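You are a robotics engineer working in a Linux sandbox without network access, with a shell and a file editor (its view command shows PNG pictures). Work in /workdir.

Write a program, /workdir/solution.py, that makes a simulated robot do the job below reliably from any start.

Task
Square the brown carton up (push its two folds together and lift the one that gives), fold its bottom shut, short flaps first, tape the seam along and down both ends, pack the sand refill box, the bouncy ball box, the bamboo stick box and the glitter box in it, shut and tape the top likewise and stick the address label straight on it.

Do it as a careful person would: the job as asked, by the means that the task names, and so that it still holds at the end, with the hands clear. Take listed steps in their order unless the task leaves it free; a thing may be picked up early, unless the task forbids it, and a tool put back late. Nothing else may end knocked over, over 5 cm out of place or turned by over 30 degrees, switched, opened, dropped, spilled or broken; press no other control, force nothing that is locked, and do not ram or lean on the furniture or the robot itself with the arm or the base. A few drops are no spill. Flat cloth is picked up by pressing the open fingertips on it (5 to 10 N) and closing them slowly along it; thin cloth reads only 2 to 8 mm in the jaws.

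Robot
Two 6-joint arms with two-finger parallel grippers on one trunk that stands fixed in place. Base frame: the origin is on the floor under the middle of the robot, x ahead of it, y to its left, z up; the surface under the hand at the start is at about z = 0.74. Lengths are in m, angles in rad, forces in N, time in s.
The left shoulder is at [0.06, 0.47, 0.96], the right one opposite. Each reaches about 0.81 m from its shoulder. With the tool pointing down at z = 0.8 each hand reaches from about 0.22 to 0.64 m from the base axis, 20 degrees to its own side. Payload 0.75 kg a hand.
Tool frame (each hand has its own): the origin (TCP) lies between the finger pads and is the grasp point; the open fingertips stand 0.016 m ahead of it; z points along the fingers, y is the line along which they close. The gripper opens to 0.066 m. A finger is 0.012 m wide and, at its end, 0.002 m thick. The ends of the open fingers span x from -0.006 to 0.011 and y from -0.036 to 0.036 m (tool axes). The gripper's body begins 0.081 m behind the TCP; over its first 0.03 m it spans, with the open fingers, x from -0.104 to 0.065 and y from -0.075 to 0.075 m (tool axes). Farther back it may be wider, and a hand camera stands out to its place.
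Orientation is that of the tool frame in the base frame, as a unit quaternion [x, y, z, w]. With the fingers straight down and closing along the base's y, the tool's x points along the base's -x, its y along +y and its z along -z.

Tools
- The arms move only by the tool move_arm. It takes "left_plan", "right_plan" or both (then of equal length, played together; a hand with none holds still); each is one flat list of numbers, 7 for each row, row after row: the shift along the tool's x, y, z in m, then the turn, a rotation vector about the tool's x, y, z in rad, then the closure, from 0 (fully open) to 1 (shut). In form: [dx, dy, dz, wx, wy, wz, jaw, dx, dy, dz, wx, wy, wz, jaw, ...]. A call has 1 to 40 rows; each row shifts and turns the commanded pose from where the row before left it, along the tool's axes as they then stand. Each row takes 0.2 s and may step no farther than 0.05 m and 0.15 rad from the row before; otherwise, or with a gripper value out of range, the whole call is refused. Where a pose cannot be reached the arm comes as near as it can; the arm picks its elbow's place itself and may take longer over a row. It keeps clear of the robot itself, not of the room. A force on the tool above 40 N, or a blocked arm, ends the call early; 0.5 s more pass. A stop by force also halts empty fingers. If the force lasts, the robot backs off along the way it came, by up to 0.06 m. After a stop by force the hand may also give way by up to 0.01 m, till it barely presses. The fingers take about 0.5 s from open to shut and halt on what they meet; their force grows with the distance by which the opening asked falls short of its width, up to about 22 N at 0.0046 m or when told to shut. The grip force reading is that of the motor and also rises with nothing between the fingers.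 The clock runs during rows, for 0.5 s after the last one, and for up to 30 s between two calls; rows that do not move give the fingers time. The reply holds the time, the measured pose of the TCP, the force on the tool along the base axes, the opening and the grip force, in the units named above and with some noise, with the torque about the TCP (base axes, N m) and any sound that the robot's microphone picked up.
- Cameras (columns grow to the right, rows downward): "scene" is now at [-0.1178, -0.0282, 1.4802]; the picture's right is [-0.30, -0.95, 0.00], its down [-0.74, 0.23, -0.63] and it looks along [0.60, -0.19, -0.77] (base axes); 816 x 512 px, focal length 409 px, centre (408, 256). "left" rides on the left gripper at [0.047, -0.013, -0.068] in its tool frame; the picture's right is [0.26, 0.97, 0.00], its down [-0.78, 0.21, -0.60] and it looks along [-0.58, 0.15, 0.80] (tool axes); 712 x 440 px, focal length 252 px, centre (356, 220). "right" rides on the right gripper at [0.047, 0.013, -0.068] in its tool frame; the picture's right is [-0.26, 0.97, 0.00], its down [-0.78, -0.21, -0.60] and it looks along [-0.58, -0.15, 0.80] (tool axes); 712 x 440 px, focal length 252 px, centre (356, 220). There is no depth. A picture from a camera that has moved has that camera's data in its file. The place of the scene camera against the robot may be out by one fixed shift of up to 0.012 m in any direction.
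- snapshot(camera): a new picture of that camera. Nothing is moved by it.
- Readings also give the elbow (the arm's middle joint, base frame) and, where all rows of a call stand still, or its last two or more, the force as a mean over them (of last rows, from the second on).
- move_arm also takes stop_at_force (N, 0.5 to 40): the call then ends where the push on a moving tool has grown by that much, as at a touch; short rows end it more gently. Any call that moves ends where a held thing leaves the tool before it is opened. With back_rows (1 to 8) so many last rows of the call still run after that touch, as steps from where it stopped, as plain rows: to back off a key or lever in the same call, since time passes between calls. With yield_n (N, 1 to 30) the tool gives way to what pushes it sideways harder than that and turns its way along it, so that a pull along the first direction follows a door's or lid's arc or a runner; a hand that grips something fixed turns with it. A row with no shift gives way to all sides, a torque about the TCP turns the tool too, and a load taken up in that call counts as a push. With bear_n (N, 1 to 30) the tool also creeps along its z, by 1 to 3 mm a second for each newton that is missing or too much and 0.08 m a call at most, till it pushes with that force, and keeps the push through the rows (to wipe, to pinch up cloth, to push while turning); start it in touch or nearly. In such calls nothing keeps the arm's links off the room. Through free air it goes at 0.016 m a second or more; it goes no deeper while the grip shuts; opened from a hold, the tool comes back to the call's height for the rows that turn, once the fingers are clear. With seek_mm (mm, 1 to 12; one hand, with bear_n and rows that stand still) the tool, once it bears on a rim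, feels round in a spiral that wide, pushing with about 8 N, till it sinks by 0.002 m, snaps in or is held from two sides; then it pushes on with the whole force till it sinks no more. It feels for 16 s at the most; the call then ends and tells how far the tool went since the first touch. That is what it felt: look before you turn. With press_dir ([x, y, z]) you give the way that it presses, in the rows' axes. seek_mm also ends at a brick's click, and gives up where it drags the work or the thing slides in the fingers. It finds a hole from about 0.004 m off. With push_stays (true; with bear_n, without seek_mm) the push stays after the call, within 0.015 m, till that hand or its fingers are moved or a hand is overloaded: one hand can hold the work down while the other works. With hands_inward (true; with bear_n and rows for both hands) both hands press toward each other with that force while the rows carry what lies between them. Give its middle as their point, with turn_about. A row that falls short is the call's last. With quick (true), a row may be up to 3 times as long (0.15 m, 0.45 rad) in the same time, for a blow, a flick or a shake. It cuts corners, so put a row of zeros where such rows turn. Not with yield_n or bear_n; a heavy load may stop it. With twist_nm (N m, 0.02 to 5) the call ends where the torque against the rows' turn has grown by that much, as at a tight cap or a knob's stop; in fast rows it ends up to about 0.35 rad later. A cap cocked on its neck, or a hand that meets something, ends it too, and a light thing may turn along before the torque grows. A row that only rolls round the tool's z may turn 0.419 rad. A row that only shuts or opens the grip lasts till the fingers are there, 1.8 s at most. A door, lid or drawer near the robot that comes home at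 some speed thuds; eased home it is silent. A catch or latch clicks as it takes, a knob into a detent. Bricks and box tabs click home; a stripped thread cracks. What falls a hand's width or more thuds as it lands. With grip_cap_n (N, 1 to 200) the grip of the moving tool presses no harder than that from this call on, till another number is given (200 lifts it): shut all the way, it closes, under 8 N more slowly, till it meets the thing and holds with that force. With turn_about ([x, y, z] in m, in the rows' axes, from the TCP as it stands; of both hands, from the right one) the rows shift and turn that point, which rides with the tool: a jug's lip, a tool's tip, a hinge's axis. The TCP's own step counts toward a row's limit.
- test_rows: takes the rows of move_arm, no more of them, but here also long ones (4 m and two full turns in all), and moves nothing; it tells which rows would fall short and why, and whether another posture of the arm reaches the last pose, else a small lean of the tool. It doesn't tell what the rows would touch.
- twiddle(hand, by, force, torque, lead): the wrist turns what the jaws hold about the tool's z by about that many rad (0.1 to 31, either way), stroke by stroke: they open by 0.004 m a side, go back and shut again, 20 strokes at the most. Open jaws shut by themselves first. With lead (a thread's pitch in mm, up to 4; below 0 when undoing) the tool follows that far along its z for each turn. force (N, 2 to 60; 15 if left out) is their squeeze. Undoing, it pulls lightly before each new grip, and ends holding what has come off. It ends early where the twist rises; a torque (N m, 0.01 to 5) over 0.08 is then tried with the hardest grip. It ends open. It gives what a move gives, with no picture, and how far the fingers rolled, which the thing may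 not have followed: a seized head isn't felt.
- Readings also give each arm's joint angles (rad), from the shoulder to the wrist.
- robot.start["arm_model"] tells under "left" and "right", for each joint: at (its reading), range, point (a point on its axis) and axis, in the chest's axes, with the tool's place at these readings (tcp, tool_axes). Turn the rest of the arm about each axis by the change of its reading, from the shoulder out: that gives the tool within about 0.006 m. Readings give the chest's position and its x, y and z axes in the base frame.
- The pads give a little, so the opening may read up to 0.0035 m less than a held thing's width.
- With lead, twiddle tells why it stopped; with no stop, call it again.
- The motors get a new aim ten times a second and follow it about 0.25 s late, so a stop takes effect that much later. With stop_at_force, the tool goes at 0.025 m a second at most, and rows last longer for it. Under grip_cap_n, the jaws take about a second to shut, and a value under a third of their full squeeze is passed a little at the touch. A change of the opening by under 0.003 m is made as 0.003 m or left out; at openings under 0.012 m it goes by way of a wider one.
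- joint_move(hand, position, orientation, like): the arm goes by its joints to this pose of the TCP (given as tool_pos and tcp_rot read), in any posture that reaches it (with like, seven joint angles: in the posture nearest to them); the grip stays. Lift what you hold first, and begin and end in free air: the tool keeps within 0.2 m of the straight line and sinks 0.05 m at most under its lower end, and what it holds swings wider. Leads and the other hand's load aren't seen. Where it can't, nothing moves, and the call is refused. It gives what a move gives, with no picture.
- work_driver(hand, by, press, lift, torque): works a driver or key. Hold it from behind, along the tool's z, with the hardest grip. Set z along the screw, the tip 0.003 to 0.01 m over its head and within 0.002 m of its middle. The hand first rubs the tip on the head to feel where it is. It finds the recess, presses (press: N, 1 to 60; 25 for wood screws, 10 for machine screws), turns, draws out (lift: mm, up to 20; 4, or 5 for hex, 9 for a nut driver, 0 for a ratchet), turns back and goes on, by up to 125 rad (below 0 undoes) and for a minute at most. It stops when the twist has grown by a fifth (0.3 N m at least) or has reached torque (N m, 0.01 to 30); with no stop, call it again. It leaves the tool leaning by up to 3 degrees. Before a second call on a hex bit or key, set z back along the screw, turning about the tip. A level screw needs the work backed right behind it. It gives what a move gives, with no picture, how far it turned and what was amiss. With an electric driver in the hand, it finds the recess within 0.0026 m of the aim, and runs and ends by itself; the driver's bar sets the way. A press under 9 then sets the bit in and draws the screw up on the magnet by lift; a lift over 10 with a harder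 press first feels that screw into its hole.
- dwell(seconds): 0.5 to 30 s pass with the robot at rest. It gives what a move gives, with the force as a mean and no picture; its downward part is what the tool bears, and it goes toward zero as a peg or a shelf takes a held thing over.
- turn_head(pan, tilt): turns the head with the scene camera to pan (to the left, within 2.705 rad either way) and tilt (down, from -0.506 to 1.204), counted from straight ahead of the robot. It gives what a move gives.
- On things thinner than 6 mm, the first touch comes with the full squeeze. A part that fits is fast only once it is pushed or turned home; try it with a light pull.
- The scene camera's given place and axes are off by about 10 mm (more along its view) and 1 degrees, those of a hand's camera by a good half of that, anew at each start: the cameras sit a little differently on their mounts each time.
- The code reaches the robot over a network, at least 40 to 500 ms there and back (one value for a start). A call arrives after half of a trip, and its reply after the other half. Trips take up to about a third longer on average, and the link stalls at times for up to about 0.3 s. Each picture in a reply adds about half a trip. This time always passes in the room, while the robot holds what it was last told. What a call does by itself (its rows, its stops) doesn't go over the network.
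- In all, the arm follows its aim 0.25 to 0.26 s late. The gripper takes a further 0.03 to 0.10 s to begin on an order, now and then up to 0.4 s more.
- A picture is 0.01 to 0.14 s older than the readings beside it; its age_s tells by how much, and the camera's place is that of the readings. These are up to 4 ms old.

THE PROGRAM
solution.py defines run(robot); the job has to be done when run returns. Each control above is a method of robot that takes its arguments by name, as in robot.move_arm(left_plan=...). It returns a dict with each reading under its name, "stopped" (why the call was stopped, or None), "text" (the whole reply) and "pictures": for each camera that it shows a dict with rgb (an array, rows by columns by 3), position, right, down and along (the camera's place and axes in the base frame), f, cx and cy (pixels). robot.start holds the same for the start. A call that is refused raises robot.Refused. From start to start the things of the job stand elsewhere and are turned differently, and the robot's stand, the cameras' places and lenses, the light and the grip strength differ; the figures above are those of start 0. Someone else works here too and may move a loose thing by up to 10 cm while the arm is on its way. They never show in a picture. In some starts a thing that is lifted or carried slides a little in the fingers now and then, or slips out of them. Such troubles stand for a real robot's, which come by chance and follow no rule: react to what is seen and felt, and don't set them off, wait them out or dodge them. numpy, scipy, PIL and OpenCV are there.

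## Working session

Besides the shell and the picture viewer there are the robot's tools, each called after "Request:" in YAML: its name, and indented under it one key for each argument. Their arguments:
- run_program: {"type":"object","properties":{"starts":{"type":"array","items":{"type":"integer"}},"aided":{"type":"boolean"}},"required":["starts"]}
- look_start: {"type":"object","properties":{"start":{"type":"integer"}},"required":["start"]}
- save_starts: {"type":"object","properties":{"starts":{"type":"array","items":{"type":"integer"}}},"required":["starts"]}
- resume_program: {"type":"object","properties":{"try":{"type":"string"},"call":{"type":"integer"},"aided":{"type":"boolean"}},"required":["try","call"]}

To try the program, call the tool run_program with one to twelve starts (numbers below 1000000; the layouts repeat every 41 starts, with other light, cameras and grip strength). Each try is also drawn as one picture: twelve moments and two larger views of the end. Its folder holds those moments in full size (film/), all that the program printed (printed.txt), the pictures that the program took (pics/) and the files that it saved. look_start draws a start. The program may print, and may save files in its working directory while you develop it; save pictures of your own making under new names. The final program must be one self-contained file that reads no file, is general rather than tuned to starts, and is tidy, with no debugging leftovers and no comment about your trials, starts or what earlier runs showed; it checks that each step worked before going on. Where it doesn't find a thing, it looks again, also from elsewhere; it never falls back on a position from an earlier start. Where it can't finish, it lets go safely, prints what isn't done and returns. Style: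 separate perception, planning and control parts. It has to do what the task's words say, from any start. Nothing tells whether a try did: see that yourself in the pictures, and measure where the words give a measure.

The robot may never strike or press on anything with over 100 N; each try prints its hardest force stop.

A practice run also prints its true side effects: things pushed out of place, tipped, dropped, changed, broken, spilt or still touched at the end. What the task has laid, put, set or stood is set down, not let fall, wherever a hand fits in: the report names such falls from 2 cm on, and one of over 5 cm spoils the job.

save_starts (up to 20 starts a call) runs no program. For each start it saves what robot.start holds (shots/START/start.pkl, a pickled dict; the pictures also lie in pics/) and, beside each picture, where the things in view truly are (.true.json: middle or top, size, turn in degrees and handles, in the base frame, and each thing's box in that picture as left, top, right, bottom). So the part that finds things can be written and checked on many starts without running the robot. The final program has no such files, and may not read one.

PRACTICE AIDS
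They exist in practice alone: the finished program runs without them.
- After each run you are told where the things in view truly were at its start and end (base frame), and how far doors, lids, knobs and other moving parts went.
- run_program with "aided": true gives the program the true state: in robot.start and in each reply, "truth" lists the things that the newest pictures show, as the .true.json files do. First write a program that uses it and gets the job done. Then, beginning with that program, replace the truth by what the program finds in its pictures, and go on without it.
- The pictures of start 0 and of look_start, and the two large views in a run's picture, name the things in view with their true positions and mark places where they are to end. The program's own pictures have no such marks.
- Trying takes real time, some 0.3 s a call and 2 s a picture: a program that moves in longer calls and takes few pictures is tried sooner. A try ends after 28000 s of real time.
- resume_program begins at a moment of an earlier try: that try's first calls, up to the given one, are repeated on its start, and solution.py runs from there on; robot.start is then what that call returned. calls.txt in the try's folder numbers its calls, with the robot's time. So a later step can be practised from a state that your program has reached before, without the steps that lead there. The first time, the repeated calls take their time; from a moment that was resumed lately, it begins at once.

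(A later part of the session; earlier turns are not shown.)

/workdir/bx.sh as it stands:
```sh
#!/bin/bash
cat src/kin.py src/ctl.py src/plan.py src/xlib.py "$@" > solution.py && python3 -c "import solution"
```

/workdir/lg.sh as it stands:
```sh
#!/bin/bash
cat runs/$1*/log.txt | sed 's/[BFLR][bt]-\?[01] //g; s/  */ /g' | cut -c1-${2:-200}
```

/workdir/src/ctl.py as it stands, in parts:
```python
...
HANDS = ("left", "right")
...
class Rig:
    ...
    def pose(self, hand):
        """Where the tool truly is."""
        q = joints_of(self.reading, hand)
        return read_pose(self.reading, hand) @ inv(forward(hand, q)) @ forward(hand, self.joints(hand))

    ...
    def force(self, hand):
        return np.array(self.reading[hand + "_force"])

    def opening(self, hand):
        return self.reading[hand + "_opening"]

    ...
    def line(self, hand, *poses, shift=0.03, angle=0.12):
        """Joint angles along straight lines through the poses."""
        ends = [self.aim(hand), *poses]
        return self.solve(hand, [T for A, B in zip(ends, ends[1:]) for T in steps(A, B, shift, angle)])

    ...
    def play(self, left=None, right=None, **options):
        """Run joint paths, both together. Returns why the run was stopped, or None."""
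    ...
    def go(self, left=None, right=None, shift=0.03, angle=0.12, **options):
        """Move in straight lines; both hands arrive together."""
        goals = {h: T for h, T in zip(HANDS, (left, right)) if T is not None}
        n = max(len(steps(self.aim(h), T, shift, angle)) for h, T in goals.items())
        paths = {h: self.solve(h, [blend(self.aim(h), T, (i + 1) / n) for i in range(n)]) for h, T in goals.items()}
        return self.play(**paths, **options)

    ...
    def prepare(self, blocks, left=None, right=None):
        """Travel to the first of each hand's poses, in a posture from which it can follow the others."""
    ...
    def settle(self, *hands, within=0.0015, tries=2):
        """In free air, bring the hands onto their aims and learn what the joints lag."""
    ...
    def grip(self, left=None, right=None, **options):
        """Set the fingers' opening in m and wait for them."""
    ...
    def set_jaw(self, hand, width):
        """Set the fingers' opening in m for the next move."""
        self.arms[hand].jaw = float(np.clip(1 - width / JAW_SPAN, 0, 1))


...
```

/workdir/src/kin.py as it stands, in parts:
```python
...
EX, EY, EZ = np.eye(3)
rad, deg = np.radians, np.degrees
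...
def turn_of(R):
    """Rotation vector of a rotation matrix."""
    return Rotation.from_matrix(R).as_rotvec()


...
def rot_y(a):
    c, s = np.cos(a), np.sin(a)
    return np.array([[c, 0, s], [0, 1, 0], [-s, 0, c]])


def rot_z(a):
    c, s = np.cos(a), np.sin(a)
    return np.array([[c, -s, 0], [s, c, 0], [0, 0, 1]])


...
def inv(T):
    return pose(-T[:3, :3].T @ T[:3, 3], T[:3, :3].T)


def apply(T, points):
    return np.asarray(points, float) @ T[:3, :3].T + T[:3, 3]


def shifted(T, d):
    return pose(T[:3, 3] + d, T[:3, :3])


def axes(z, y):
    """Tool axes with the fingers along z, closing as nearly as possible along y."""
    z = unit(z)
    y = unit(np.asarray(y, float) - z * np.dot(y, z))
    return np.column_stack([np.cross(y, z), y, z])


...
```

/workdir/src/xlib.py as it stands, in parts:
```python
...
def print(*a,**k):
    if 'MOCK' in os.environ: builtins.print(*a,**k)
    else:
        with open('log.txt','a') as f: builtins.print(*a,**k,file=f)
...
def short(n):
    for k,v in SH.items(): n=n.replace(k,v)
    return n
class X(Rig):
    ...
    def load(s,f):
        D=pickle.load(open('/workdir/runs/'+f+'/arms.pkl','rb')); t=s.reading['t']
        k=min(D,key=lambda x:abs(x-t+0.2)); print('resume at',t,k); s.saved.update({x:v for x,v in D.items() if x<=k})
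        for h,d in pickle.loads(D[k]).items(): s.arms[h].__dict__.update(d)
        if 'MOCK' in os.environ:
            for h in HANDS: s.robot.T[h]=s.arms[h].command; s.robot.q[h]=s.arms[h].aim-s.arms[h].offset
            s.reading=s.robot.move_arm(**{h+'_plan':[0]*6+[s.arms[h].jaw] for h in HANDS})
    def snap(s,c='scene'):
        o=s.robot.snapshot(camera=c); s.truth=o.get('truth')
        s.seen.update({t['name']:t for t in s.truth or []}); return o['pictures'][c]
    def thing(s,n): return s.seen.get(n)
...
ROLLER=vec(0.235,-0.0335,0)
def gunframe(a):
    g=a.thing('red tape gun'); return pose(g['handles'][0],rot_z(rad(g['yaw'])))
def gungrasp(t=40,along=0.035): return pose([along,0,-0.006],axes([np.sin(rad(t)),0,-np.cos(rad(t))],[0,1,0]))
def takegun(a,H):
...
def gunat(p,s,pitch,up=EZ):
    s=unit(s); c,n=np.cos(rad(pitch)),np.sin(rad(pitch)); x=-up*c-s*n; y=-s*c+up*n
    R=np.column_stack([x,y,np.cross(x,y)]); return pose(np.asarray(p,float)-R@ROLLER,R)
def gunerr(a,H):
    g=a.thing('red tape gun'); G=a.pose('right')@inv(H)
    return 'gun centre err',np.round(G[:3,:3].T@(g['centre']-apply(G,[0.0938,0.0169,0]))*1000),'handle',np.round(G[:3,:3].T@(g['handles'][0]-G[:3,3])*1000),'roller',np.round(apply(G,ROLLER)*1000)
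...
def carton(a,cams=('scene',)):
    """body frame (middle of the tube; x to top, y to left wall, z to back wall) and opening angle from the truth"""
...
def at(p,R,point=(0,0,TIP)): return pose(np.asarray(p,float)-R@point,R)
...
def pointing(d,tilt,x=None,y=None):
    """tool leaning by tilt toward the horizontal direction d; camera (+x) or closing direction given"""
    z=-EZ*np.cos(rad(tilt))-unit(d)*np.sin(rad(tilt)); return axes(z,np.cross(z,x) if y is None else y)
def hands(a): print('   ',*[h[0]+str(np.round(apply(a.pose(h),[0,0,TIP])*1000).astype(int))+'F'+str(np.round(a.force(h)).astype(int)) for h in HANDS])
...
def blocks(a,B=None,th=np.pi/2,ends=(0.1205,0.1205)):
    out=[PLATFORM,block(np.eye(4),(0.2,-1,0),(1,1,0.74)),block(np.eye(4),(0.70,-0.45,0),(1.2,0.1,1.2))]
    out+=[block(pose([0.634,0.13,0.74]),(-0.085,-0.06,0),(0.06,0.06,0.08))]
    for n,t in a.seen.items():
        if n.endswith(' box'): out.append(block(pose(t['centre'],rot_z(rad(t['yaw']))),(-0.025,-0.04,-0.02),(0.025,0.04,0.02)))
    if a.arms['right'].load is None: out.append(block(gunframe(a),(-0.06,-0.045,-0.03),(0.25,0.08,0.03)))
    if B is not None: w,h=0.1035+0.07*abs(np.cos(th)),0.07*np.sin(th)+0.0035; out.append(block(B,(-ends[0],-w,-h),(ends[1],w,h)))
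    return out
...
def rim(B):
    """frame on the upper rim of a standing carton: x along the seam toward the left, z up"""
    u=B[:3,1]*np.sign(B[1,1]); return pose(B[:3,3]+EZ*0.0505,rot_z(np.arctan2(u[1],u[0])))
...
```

View /workdir/runs/032_start12/film.png

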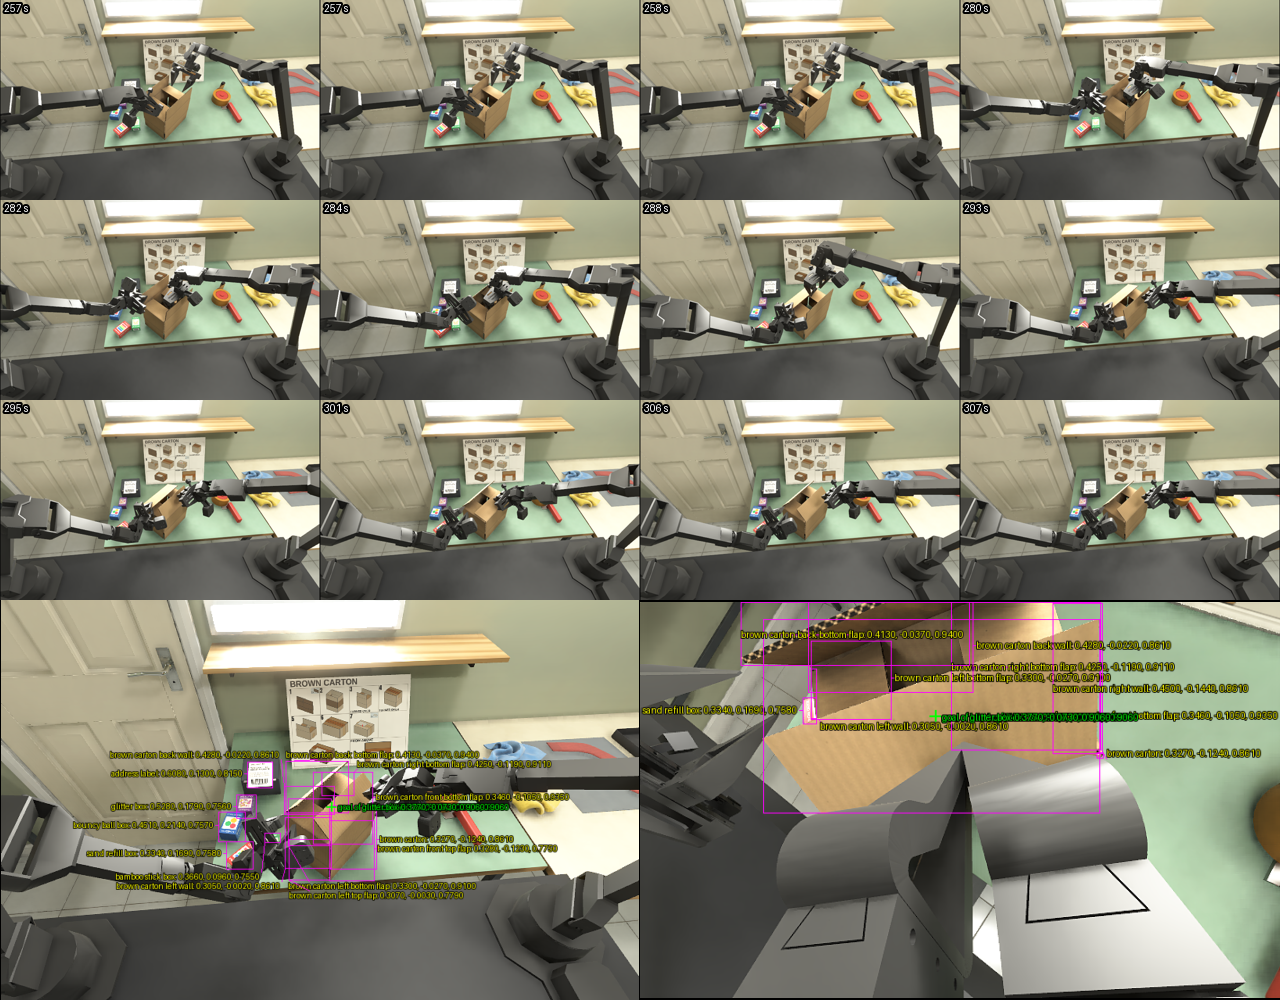

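```bash
cd /workdir
cat src/x6.py src/x7.py an6.py | head -90; ls runs/ | tr '\n' ' '; ls runs/016_start12/pics | grep png | tr '\n' ' '; ls v; grep -A30 '"red tape gun"' shots/12/pics/000_scene.true.json | tr -d ' \n' | head -c 600
```

```text
def run(robot):
    a=X(robot); a.load('016_start12'); H=gungrasp(); s=-EX; y=-0.22
    def G(x,z,p): return gunat([x,y,z],s,p)@H
    def note(w): print('#',w,a.arms['right'].aim,a.joints('right'),a.reading['t'],a.reading['stopped'],[l for l in a.reading['text'].split('\n') if not l.startswith(('left','right_','right joints','chest','head','t:'))],[k for k in a.reading if not k.startswith(('left','right','chest','head'))])
    q0=a.arms['right'].aim.copy(); q=q0.copy(); q[1:3]=-0.1,2.0; q[4]=0.6
    P=a.sweep('right',q); rows=[]; A=a.arms['right'].command
    for p in P:
        B=forward('right',p-a.arms['right'].offset); S=inv(A)@B; rows+=[*S[:3,3],*turn_of(S[:3,:3]),1]; A=B
    print(robot.test_rows(right_plan=[float(v) for v in rows])['text'])
    a.jump('right',q); note('jump')
    a.play(right=a.sweep('right',postures('right',G(0.53,0.87,40))[0])); note('sweep')
    def show(): a.state(also=['tape']); print(*gunerr(a,H)); note('') if len(a.reading['text'].split('\n'))>23 else 0
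    a.go(left=tip_at([0.44,-0.02,0.738],lean(35,-1)),right=G(0.53,0.79,40)); a.settle('right'); show()
    for z in (0.77,0.762,0.754): a.go(right=G(0.53,z,40),shift=0.005); show()
    for x in (0.50,0.46,0.42): a.go(right=G(x,0.754,40),shift=0.01); show()
    a.snap('left')
    a.go(right=G(0.40,0.80,40),shift=0.01); show(); a.snap('left')
    a.go(right=G(0.36,0.82,20),shift=0.01); show(); a.snap('left')
    a.go(right=G(0.36,0.82,-10),shift=0.01); show(); a.snap('left')
    a.go(right=G(0.36,0.80,-40),shift=0.01); show(); a.snap('left')
    print([t['name'] for t in a.truth if 'carton' not in t['name']])
def run(robot):
    a=X(robot); a.load('018_start12'); H=gungrasp(); s=-EX
    def G(x,y,z,p): return gunat([x,y,z],s,p)@H
    def show(): a.state(also=['tape']); print(*gunerr(a,H))
    a.go(right=G(0.50,-0.12,0.90,20))
    for yaw in (0,):
        R=axes([0,-1,-0.2],[-1,0,0]) ; R=R if R[2,0]>0 else R@rot_z(np.pi)
        a.swing(left=pose([0.50,0.0,0.92],R)); a.snap('left')
        a.go(left=pose([0.50,-0.05,0.92],R)); a.snap('left')
        a.go(left=pose([0.55,-0.05,0.90],R)); a.snap('left')
        a.go(left=pose([0.50,0.03,0.92],R))
    a.swing(left=tip_at([0.40,-0.005,0.80],lean(45,-1))); a.go(left=tip_at([0.40,-0.005,0.738],lean(45,-1)))
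    for y,p,d in ((-0.25,10,0.02),(-0.19,60,0.02),(-0.09,25,0.015)):
        print('variant',y,p,d)
        a.go(right=G(0.555,y,0.80,p)); a.go(right=G(0.555,y,0.764-d,p),shift=0.005); robot.dwell(seconds=1.5); show()
        a.go(right=G(0.46,y,0.764-d,p),shift=0.008); show()
        a.go(right=G(0.50,y,0.764-d,p),shift=0.008)
        a.go(right=G(0.48,y,0.81,p),shift=0.01); show()
exec(open('src/kin.py').read()); exec(open('src/ctl.py').read())
ROLLER=vec(0.235,-0.0335,0)
def gungrasp(t=40,along=0.035,flip=1): return pose([along,0,-0.006],axes([np.sin(rad(t)),0,-np.cos(rad(t))],[0,flip,0]))
def gunat(p,s,pitch,up=EZ):
    s=unit(s); c,n=np.cos(rad(pitch)),np.sin(rad(pitch)); x=-up*c-s*n; y=-s*c+up*n
    R=np.column_stack([x,y,np.cross(x,y)]); return pose(np.asarray(p,float)-R@ROLLER,R)
def path(c,zt,s):
    k=[(-0.1155,-0.045,-12),(-0.11,0.008,-5),(-0.05,0.012,10),(0.03,0.012,30),(0.11,0.008,50),(0.1155,-0.045,58),(0.1155,-0.045,35)]
    P=[gunat(vec(*c,zt)+s*u+EZ*z,s,p) for u,z,p in k]
    return [P[0]]+[T for A,B in zip(P,P[1:]) for T in steps(A,B)]
def test(c,zt,psi,H):
    s=vec(np.cos(rad(psi)),np.sin(rad(psi)),0); P=[G@H for G in path(c,zt,s)]; best='  . '
    for q in postures('right',P[0]):
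        Q=[]
        for T in P:
            q2=inverse('right',T,q)
            if q2 is None or np.abs(q2-q).max()>0.6: break
            q=q2; Q.append(q)
        else:
            Q=np.array(Q); m=np.abs(Q[:,4]).min(); W=np.array([chain('right',q)[2] for q in Q]); r=np.hypot(*(W-SHOULDER['right'])[:,:2].T).min()
            if m>0.25: best='%s%2d '%('+' if Q[0,4]>0 else '-',r*100)
    return best
for t,flip in((40,1),(40,-1),(15,1),(15,-1)):
    H=gungrasp(t,flip=flip); print('tilt',t,'flip',flip,'   psi',*['%3d'%p for p in range(45,271,15)])
    for c in((0.42,-0.05),(0.42,-0.15),(0.42,-0.25),(0.5,-0.15)):
        print(c,' '*6,''.join(a if b!='  . ' else '  . ' for a,b in[(test(c,0.845,p,H),test(c,0.915,p,H)) for p in range(45,271,15)]))
003_start1 004_start12 005_start12 006_start12 007_start12 008_start12 008_start21 008_start24 009_start12 009_start21 009_start24 010_start12 011_start12 012_start12 012_start21 012_start24 013_start12 014_start12 015_start12 016_start12 017_start12 018_start12 019_start12 020_start12 020_start21 020_start24 021_start12 021_start21 021_start24 022_start12 022_start24 023_start12 023_start21 024_start12 025_start12 026_start12 027_start12 028_start12 029_start12 030_start12 031_start12 032_start12 000_left.png 000_right.png 000_scene.png 013_scene.png 019_scene.png 021_scene.png 023_scene.png 025_scene.png 027_scene.png 029_scene.png 031_scene.png 032_left.png 034_scene.png 035_left.png 037_scene.png 038_left.png 040_scene.png 041_left.png 043_scene.png 044_left.png a.png
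b.png
cal.pkl
{"time_s":0.0,"things":[{"name":"browncarton","centre":[0.448,-0.09,0.742],"size":[0.2,0.101,0.004],"yaw":-90.0,"tilt":0,"foot_top_z":[0.74,0.743]},{"name":"sandrefillbox","centre":[0.334,0.169,0.758],"size":[0.05,0.08,0.036],"yaw":-137.0,"tilt":0,"foot_top_z":[0.74,0.776],"box":[288,309,335,355]},{"name":"browncartoninside","top":[0.403,-0.09,0.813],"size":[0.188,0.128],"yaw":-90.0},{"name":"bouncyballbox","centre":[0.451,0.213,0.757],"size":[0.05,0.08,0.034],"yaw":78.0,"tilt":0,"foot_top_z":[0.74,0.774],"box":[279,271,313,309]},{"name":"bamboostickbox","centre":[0.372,0.082,0.755],"size":[0.
```

```bash
cd /workdir && ls runs/019_start12/pics | grep left.png; python3 - <<'E'
from PIL import Image
import glob
f=sorted(glob.glob('runs/019_start12/pics/*left.png'))
print(f)
ims=[Image.open(x) for x in f[-3:]]+[Image.open('runs/032_start12/pics/'+sorted(__import__('os').listdir('runs/032_start12/pics'))[-1]).crop((450,200,640,318)).resize((712,440),Image.LANCZOS)]
W=Image.new('RGB',(1424,880))
for i,m in enumerate(ims): W.paste(m,((i%2)*712,(i//2)*440))
W.save('v/a.png')
E
```

```text
021_left.png
024_left.png
026_left.png
['runs/019_start12/pics/021_left.png', 'runs/019_start12/pics/024_left.png', 'runs/019_start12/pics/026_left.png']
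```

View /workdir/v/a.png

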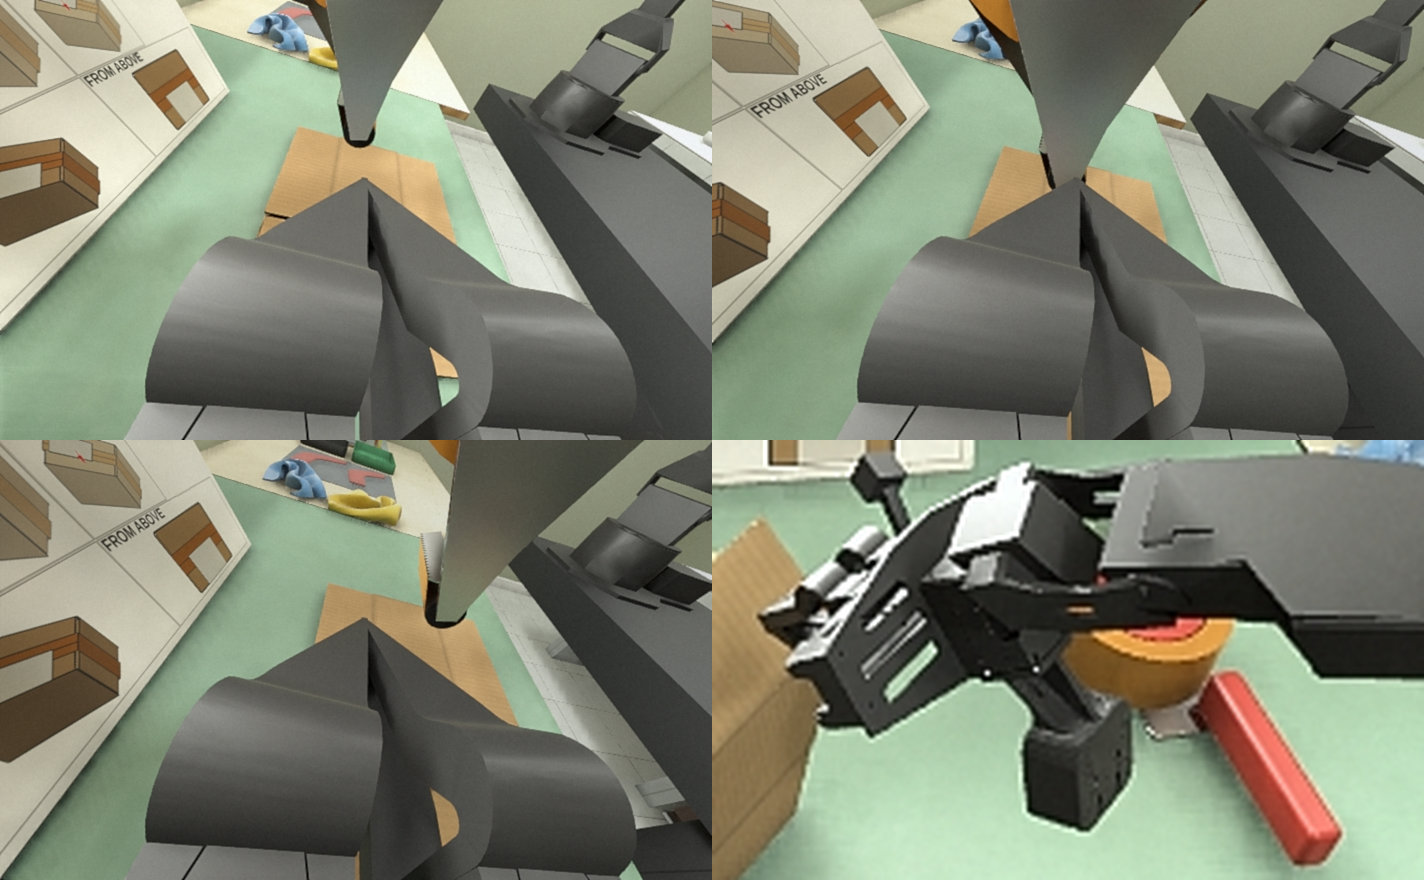

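```bash
cd /workdir && python3 - <<'E'
s=open('src/xlib.py').read()
s=s.replace("def gungrasp(t=40,along=0.035): return pose([along,0,-0.006],axes([np.sin(rad(t)),0,-np.cos(rad(t))],[0,1,0]))","def gungrasp(t=40,along=0.035,flip=-1): return pose([along,0,-0.006],axes([np.sin(rad(t)),0,-np.cos(rad(t))],[0,flip,0]))")
s+='''
GUN_BALLS=np.array([[-0.045,0,0,0.02],[0.05,0,0,0.02],[0.12,0.02,0,0.04],[0.17,0.035,0,0.04],[0.18,-0.015,0,0.035],[0.225,-0.025,0,0.028]])
def fetch(a,H,bl):
    T=gunframe(a)@H; a.set_jaw('right',1)
    a.prepare(bl,right=[T@pose([0,0,-0.07]),T,shifted(T,[0,0,0.08])]); a.go(right=T@pose([0,0,-0.04])); a.settle('right')
    a.go(right=T,shift=0.015); a.settle('right'); a.grip(right=0); a.go(right=shifted(T,[0,0,0.08]),shift=0.02)
    a.arms['right'].load=np.column_stack([apply(inv(H),GUN_BALLS[:,:3]),GUN_BALLS[:,3]]); a.snap(); print(a.opening('right'),*gunerr(a,H)); return T
def extra(a,c='scene'):
    a.snap(c); print('t%.0f'%a.reading['t'],[{k:v for k,v in t.items() if k not in('box','foot_top_z')} for t in a.truth if not(t['name'].endswith((' box','wall','flap','label','gun','carton','inside')))],
      ' '.join('%s%.0f'%(short(t['name'])[1:],t['now']) for t in a.truth if 'flap' in t['name'] and abs(t['now'])>6),[(t['centre'],t['yaw']) for t in a.truth if t['name']=='brown carton'])
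    L=[l for l in a.reading['text'].split('\\n') if any(k in l for k in('sound','hear','tape','micro'))]
    if L: print(L)
'''
open('src/xlib.py','w').write(s)
E
cat > src/x14.py <<'E'
def run(robot):
    a=X(robot); a.load('032_start12'); a.theta=rad(90)
    B,th=carton(a); M=pose([0.378,-0.073,0.861],rot_z(rad(45))@rot_y(np.pi/2))
    if 'MOCK' in os.environ: th=rad(90); B=M; a.seen['glitter box']['centre']=[0.528,0.179,0.756]
    S=rim(B); H=gungrasp(); bl=blocks(a,B,th,(0.105,0.1205))
    fetch(a,H,bl); bl=blocks(a,B,th,(0.105,0.1205))
    def L(z,x=0.06): return S@at([x,0,z],pointing(EX,66,x=EX))
    def G(x,z,p): return S@gunat([x,0,z],EX,p)@H
    a.set_jaw('left',1)
    way=[G(-0.14,-0.045,-12),G(-0.1155,-0.045,-12),G(-0.11,0.008,-5),G(-0.05,0.012,5),G(0.03,0.012,25),G(0.11,0.008,50),G(0.1155,-0.045,58),G(0.1155,-0.045,35)]
    a.prepare(bl,left=[L(0.08),L(0)],right=way); a.settle(*HANDS); a.snap(); print(*gunerr(a,H))
    a.go(left=L(0.03),shift=0.01); a.set_jaw('left',0.05); a.go(left=L(-0.004),shift=0.006); carton(a); hands(a)
    def show(): extra(a); R=apply(inv(S)@a.pose('right')@inv(H),ROLLER); print('   roller',np.round(R*1000),'F',np.round(S[:3,:3].T@a.force('right')),'Fl',np.round(S[:3,:3].T@a.force('left')),*gunerr(a,H)[1:4:2])
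    for k in ((-0.12,-0.045,-12),(-0.11,-0.045,-12),(-0.11,-0.02,-12),(-0.11,0.0,-10)): a.go(right=G(*k),shift=0.005); show()
    a.play(right=a.line('right',G(-0.108,0.006,-8),G(-0.10,0.008,-5),G(-0.08,0.008,0),shift=0.005)); show(); a.snap('left')
    for k in ((-0.05,0.008,5),(-0.01,0.008,10)): a.go(right=G(*k),shift=0.006); show()
    a.snap('left'); a.go(left=L(0.05,0.12)); show(); a.snap('left')
E
./bx.sh src/x14.py && T0=306.5 timeout 100 python3 mock.py 12
```

```text
mock t 355 calls 24
```

Request:
resume_program:
  try: "032_start12"
  call: 195
  aided: true

```text
start 12: the program ran to its end; ended at 358 s after 38 calls; force stops 0; side effects: order gun is still touched; picture: runs/033_start12/film.png
truly, at the start (base frame, m): brown carton middle [0.448, -0.09, 0.742], turned -90.0 degrees; sand refill box middle [0.334, 0.169, 0.758], turned -137.0 degrees; brown carton inside top [0.403, -0.09, 0.813], turned -90.0 degrees; bouncy ball box middle [0.451, 0.213, 0.757], turned 78.0 degrees; bamboo stick box middle [0.372, 0.082, 0.755], turned -92.0 degrees; glitter box middle [0.512, 0.047, 0.756], turned 73.0 degrees; address label middle [0.608, 0.13, 0.815], turned -90.0 degrees; brown carton back wall middle [0.448, -0.23, 0.751], turned to 178.0 degrees (shut 90.0, open 0.0); brown carton back bottom flap middle [0.362, -0.23, 0.751], turned to 0.0 degrees (shut 90.0, open 0.0); brown carton back top flap middle [0.534, -0.23, 0.751], turned to 0.0 degrees (shut 90.0, open 0.0); brown carton front bottom flap middle [0.362, -0.09, 0.742], turned to 0.0 degrees (shut 90.0, open 0.0); brown carton left wall middle [0.448, -0.06, 0.748], turned to 2.0 degrees (shut 90.0, open 0.0); brown carton left bottom flap middle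 [0.366, -0.06, 0.748], turned to 0.0 degrees (shut 90.0, open 0.0); brown carton front top flap middle [0.534, -0.09, 0.742], turned to 0.0 degrees (shut 90.0, open 0.0); brown carton left top flap middle [0.53, -0.06, 0.748], turned to 0.0 degrees (shut 90.0, open 0.0); red tape gun middle [0.472, -0.453, 0.769], turned 5.0 degrees
truly, at the end (base frame, m): brown carton middle [0.326, -0.126, 0.861], turned -44.0 degrees; sand refill box middle [0.334, 0.169, 0.758], turned -137.0 degrees; brown carton inside top [0.376, -0.074, 0.906], turned -44.0 degrees; bouncy ball box middle [0.451, 0.214, 0.757], turned 78.0 degrees; bamboo stick box middle [0.366, 0.096, 0.755], turned -88.0 degrees; glitter box middle [0.528, 0.179, 0.756], turned 87.0 degrees; address label middle [0.608, 0.13, 0.815], turned -90.0 degrees; red tape gun middle [0.406, -0.089, 1.073], turned 8.0 degrees; brown carton left bottom flap middle [0.329, -0.028, 0.908], turned to 90.0 degrees (shut 90.0, open 0.0); brown carton left wall middle [0.303, -0.003, 0.861], turned to 89.9 degrees (shut 90.0, open 0.0); brown carton front bottom flap middle [0.346, -0.105, 0.933], turned to 53.2 degrees (shut 90.0, open 0.0); brown carton back bottom flap middle [0.402, -0.048, 0.912], turned to 90.3 degrees (shut 90.0, open 0.0); brown carton back wall middle [0.426, -0.023, 0.861], turned to 90.1 degrees (shut 90.0, open 0.0); brown carton left top flap middle [0.305, -0.005, 0.779], turned to 4.0 degrees (shut 90.0, open 0.0); brown carton right bottom flap middle [0.424, -0.12, 0.908], turned to 90.0 degrees (shut 90.0, open 0.0); brown carton front top flap middle [0.327, -0.125, 0.775], turned to 1.3 degrees (shut 90.0, open 0.0)
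truly, parts that move: brown carton back wall turns from 90 (shut) to 0 (open) degrees: 178 at the start, 90.1 to 178 on the way, 90.1 at the end; brown carton back bottom flap turns from 90 (shut) to 0 (open) degrees: 0 at the start, -0.3 to 90.3 on the way, 90.3 at the end; brown carton back top flap turns from 90 (shut) to 0 (open) degrees: 0 at the start, 0 to 0.2 on the way, 0.2 at the end; brown carton front bottom flap turns from 90 (shut) to 0 (open) degrees: 0 at the start, -4 to 90.3 on the way, 53.2 at the end; brown carton left wall turns from 90 (shut) to 0 (open) degrees: 2 at the start, 2 to 89.9 on the way, 89.9 at the end; brown carton left bottom flap turns from 90 (shut) to 0 (open) degrees: 0 at the start, 0 to 93.2 on the way, 90 at the end; brown carton front top flap turns from 90 (shut) to 0 (open) degrees: 0 at the start, -0.5 to 2.2 on the way, 1.3 at the end; brown carton left top flap turns from 90 (shut) to 0 (open) degrees: 0 at the start, 0 to 4 on the way, 4 at the end
```

```bash
cd /workdir && ./lg.sh 033_start12 200; tail -1 runs/033_start12/calls.txt
```

```text
resume at 306.5 306.4
t306 carton [378 -73 861] x [ 0. 0. -1.] y [-0.71 0.7 -0. ] th 90 Bb38 Fb49 Lb87 Lt4 Rb86 n 10 err 1
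0.0218 gun centre err [ 2. 0. -10.] handle [ 3. -0. 7.] roller [ 608. -491. 837.]
gun centre err [ 3. 2. -8.] handle [4. 2. 9.] roller [ 480. -173. 865.]
t340 carton [376 -74 861] x [ 0. 0. -1.] y [-0.72 0.7 0. ] th 90 Bb88 Fb88 Lb90 Lt4 Rb90 n 9 err 1
 l[332 -39 926]F[ 2 -3 13] r[ 543 -209 1045]F[ 8 2 -6]
t342 [] Lb90 Fb90 Bb90 Rb90 [([0.326, -0.126, 0.861], -44.0)]
 roller [-119. 1. -49.] F [ -8. -14. -3.] Fl [-3. 0. 13.] [ 2. 2. -7.] [4. 2. 8.]
t343 [] Lb90 Fb90 Bb90 Rb90 [([0.326, -0.126, 0.861], -44.0)]
 roller [-116. 2. -50.] F [-10. -14. -2.] Fl [-3. 0. 13.] [ 3. 2. -8.] [4. 2. 8.]
t345 [] Lb90 Fb90 Bb90 Rb90 [([0.326, -0.126, 0.861], -44.0)]
 roller [-115. 4. -28.] F [ -1. -1. -12.] Fl [-2. 0. 12.] [ 2. 2. -8.] [3. 2. 8.]
t347 [] Lb90 Fb90 Bb90 Rb90 [([0.326, -0.126, 0.861], -44.0)]
 roller [-115. 3. -7.] F [ -3. 0. -12.] Fl [-1. -0. 14.] [ 2. 2. -8.] [3. 2. 9.]
t351 [] Lb90 Fb90 Bb90 Rb90 [([0.326, -0.126, 0.861], -44.0)]
 roller [-99. -2. 12.] F [ -9. -14. 6.] Fl [-1. -1. 14.] [ 2. 3. -7.] [4. 1. 8.]
t353 [] Lb90 Fb90 Bb90 Rb90 [([0.326, -0.126, 0.861], -44.0)]
 roller [-47. -5. 17.] F [ -1. -14. 4.] Fl [-1. -0. 14.] [ 4. 0. -7.] [5. 2. 9.]
t356 [] Lb90 Fb90 Bb90 Rb90 [([0.326, -0.126, 0.861], -44.0)]
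 roller [-5. -5. 17.] F [-4. 12. -4.] Fl [-1. -0. 13.] [ 4. 1. -7.] [5. 2. 9.]
t357 [] Lb90 Fb53 Bb90 Rb90 [([0.326, -0.126, 0.861], -44.0)]
 roller [-5. -5. 17.] F [-5. 10. -4.] Fl [-8. 5. -6.] [ 4. 1. -7.] [5. 2. 9.]
233 357.5 s snapshot
```

View /workdir/runs/033_start12/film.png

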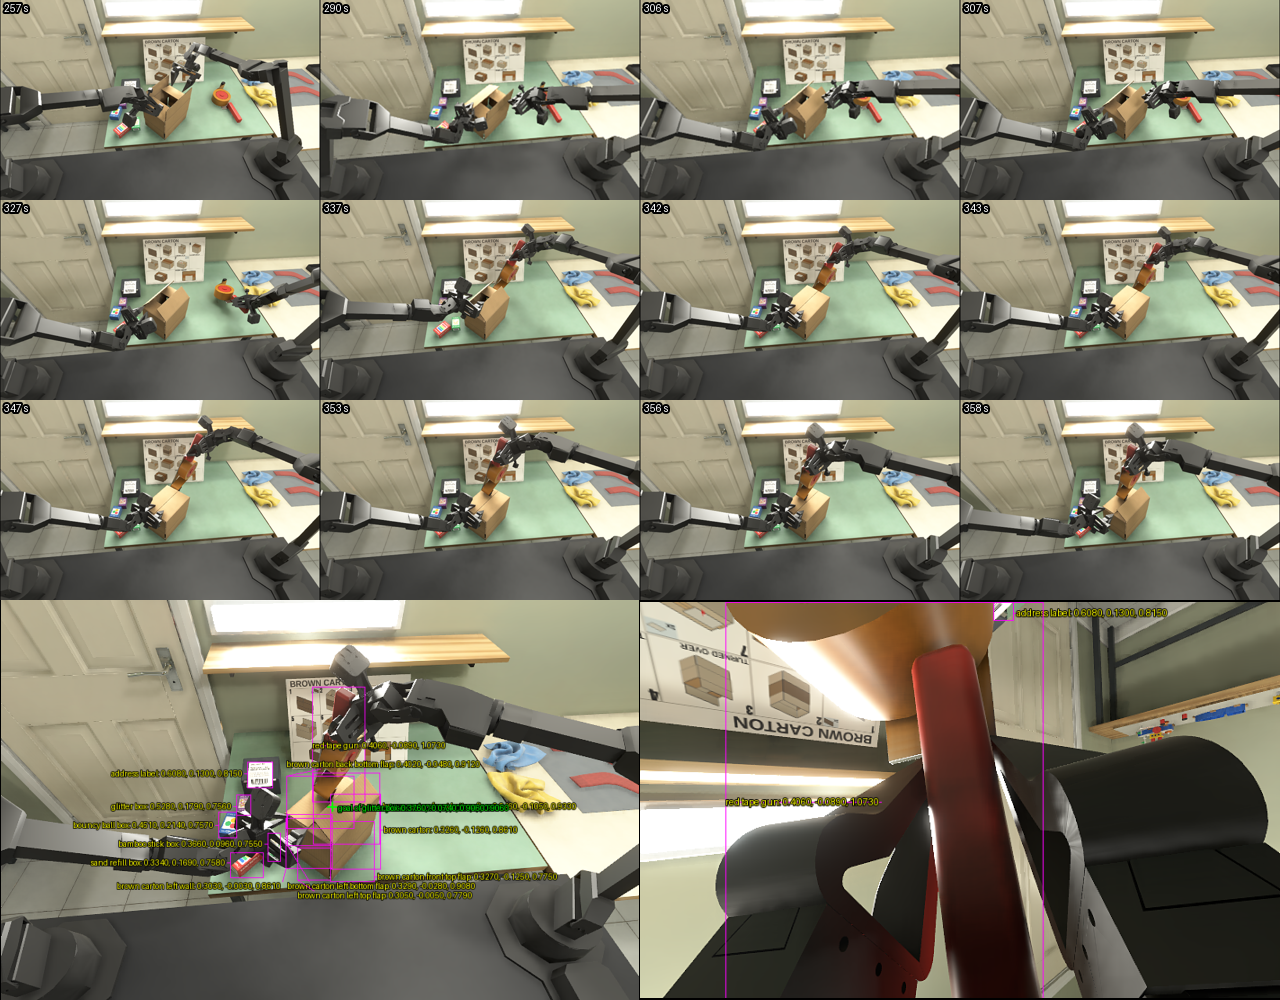

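```bash
cd /workdir && python3 - <<'E'
from PIL import Image
import glob
f=sorted(glob.glob('runs/033_start12/pics/*left.png')); print(f)
s=sorted(glob.glob('runs/033_start12/pics/*scene.png'))
ims=[Image.open(x) for x in f[-3:]]+[Image.open(s[-2]).crop((340,170,560,306+40)).resize((550,440),Image.LANCZOS)]
W=Image.new('RGB',(1424,880))
for i,m in enumerate(ims): W.paste(m,((i%2)*712,(i//2)*440))
W.save('v/a.png')
E
cat runs/033_start12/printed.txt | head
```

```text
['runs/033_start12/pics/267_left.png', 'runs/033_start12/pics/272_left.png', 'runs/033_start12/pics/275_left.png']
```

View /workdir/v/a.png

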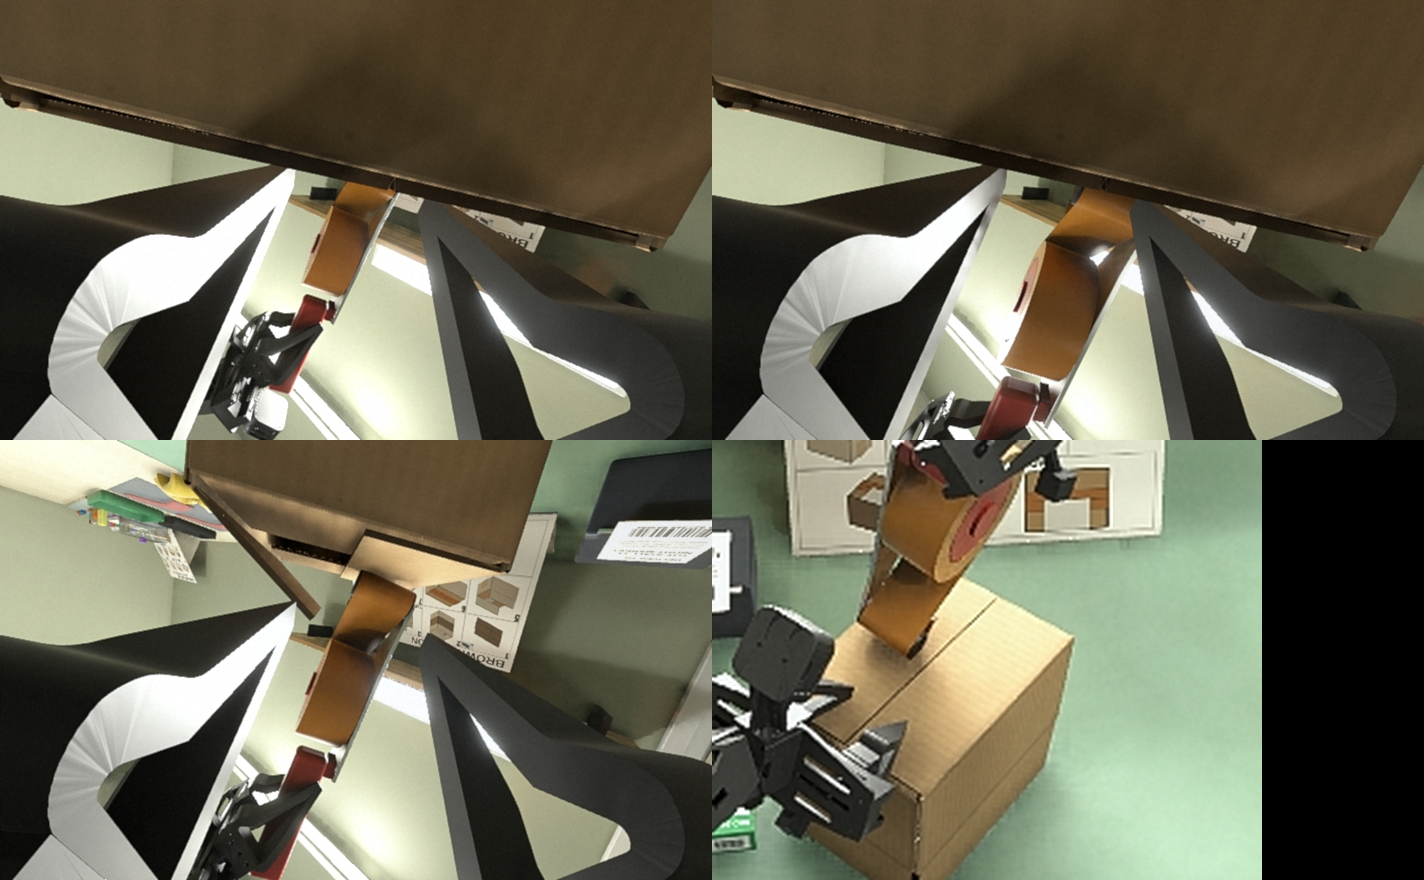

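```bash
cd /workdir && for r in 016 018 019; do grep -h "gun centre" runs/${r}_start12/log.txt runs/${r}_start12/printed.txt 2>/dev/null| head -4 | cut -c1-150; echo; done; python3 - <<'E'
from PIL import Image
import glob,json
import numpy as np
best=[]
for f in glob.glob('shots/*/pics/000_right.true.json'):
    for t in json.load(open(f))['things']:
        if t['name']=='red tape gun' and 'box' in t:
            b=t['box']
            if b[0]>5 and b[1]>5 and b[2]<705 and b[3]<330: best.append(((b[2]-b[0])*(b[3]-b[1]),f,b,t))
best.sort(key=lambda k:-k[0]); print(best[:2])
W=Image.new('RGB',(1400,700))
for i,(s,f,b,t) in enumerate(best[:2]):
    c=((b[0]+b[2])//2,(b[1]+b[3])//2); r=max(b[2]-b[0],b[3]-b[1])//2+15
    W.paste(Image.open(f.replace('.true.json','.png')).crop((c[0]-r,c[1]-r,c[0]+r,c[1]+r)).resize((700,700),Image.LANCZOS),(700*i,0))
W.save('v/a.png')
E
```

```text
gun centre err [-3.  2.  4.] handle [-2. -1. -2.] roller [ 615. -492.  838.]
gun centre err [-3.  2.  2.] handle [-3.  0. -4.] roller [ 713. -586.  893.] 0.0216 [] 
gun centre err [-2.  2.  2.] handle [-2.  0. -4.] roller [ 732. -612.  909.] 0.0216 [] 
gun centre err [-2.  2.  3.] handle [-2.  0. -4.] roller [ 738. -618.  910.] 0.0216 [] 

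gun centre err [-1.  0.  6.] handle [-1.  0. -0.] roller [ 527. -223.  780.]
gun centre err [-1. -0.  6.] handle [-1.  1. -0.] roller [ 528. -226.  764.]
gun centre err [-2.  1.  6.] handle [-2.  1.  0.] roller [ 534. -224.  764.]
gun centre err [-2.  1.  6.] handle [-2. -1. -0.] roller [ 538. -224.  762.]

gun centre err [-4. -1.  9.] handle [-2.  2. -5.] roller [ 561. -238.  760.]
gun centre err [-16.   1.  26.] handle [ -3.   1. -21.] roller [ 462. -254.  735.]
gun centre err [-14.   1.  22.] handle [ -4.   3. -17.] roller [ 473. -253.  792.]
gun centre err [-17.   2.  25.] handle [ -3.  -0. -21.] roller [ 556. -194.  741.]

[(37310, 'shots/12/pics/000_right.true.json', [70, 82, 252, 287], {'name': 'red tape gun', 'centre': [0.472, -0.453, 0.769], 'size': [0.307, 0.125, 0.058], 'yaw': 5.0, 'tilt': 0, 'foot_top_z': [0.74, 0.798], 'handles': [[0.38, -0.478, 0.769]], 'box': [70, 82, 252, 287]}), (23408, 'shots/24/pics/000_right.true.json', [81, 177, 235, 329], {'name': 'red tape gun', 'centre': [0.472, -0.453, 0.769], 'size': [0.307, 0.125, 0.058], 'yaw': 5.0, 'tilt': 0, 'foot_top_z': [0.74, 0.798], 'handles': [[0.38, -0.478, 0.769]], 'box': [81, 177, 235, 329]})]
```

View /workdir/v/a.png

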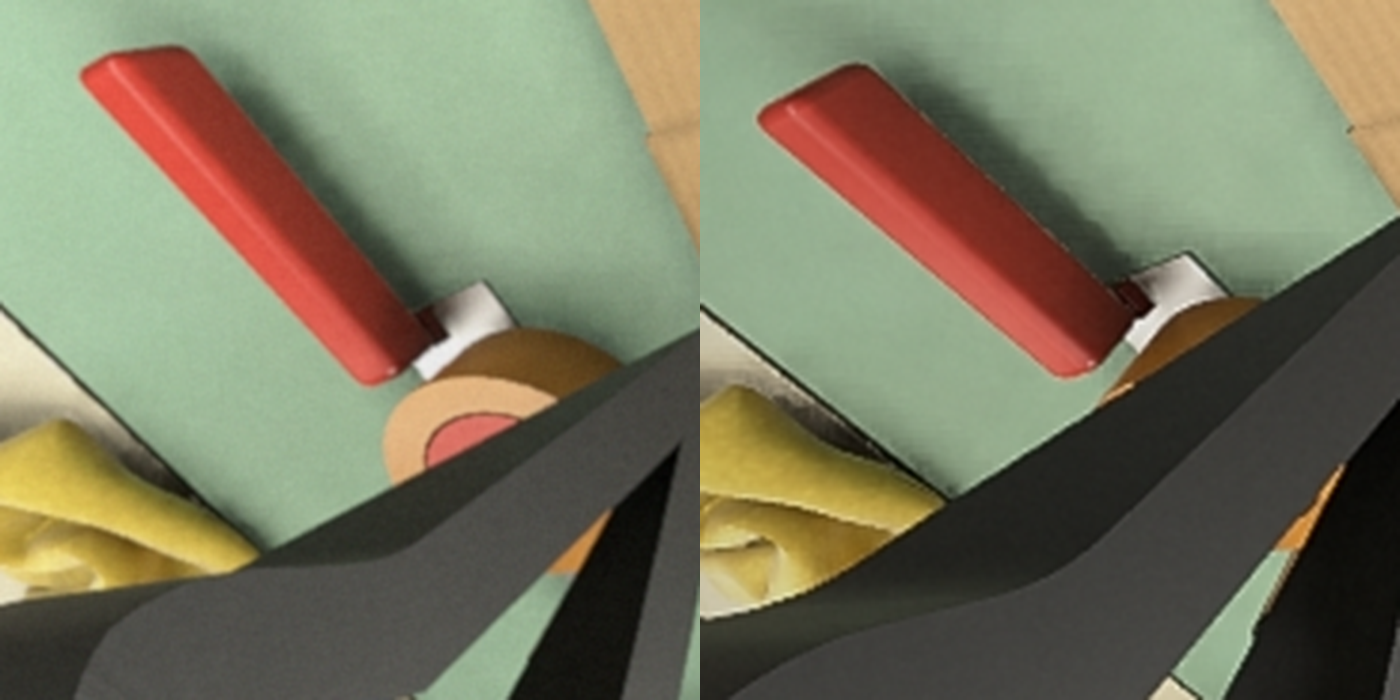

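```bash
cd /workdir && cat > src/x15.py <<'E'
def run(robot):
    a=X(robot); a.load('032_start12'); a.theta=rad(90)
    B=pose([0.378,-0.073,0.861],rot_z(rad(45))@rot_y(np.pi/2)); bl=blocks(a,B); first=True
    for t,al,z in ((40,0.035,-0.006),(40,0.05,-0.006),(40,0.05,0.002),(40,0.05,-0.012),(30,0.052,-0.006),(44,0.05,-0.002)):
        H=gungrasp(t,al); H[2,3]=z; a.snap(); T=gunframe(a)@H; a.set_jaw('right',0.05)
        if first: a.prepare(bl,right=[T@pose([0,0,-0.07]),T,shifted(T,[0,0,0.08])]); first=False
        a.go(right=T@pose([0,0,-0.04])); a.settle('right'); a.go(right=T,shift=0.015); a.settle('right'); a.grip(right=0); a.snap(); print('variant',t,al,z,a.opening('right'),*gunerr(a,H)[1:4:2],a.reading['right_grasp_force'])
        a.go(right=shifted(T,[0,0,0.02]),shift=0.005); a.snap(); print('  2cm',*gunerr(a,H)[1:4:2],a.thing('red tape gun')['tilt'],a.force('right'),a.reading['right_wrist_torque'])
        a.go(right=shifted(T,[0,0,0.08]),shift=0.02); a.snap(); print('  8cm',*gunerr(a,H)[1:4:2],a.thing('red tape gun')['tilt'],a.force('right'),a.reading['right_wrist_torque'],deg(turn_of(T[:3,:3].T@a.pose('right')[:3,:3])))
        robot.dwell(seconds=2); a.snap(); print('  2 s',*gunerr(a,H)[1:4:2],a.thing('red tape gun')['tilt'])
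        a.go(right=T,shift=0.02); a.grip(right=0.05); a.go(right=T@pose([0,0,-0.04]))
E
./bx.sh src/x15.py && T0=306.5 timeout 100 python3 mock.py 12
```

```text
!! JUMP right call 60 row 0 [-0.03  0.3   2.41  2.46  0.09  0.53] [-0.03  0.22  2.41  1.73  0.04  1.26]
!! JUMP right call 60 row 1 [-0.03  0.22  2.41  1.73  0.04  1.26] [-0.03  0.16  2.39  0.77  0.08  2.22]
!! JUMP right call 61 row 1 [-0.03  0.17  2.4   0.67  0.08  2.32] [-0.03  0.23  2.41  1.29  0.05  1.7 ]
!! JUMP right call 61 row 2 [-0.03  0.23  2.41  1.29  0.05  1.7 ] [-0.03  0.28  2.41  2.12  0.07  0.87]
mock t 396 calls 75
```

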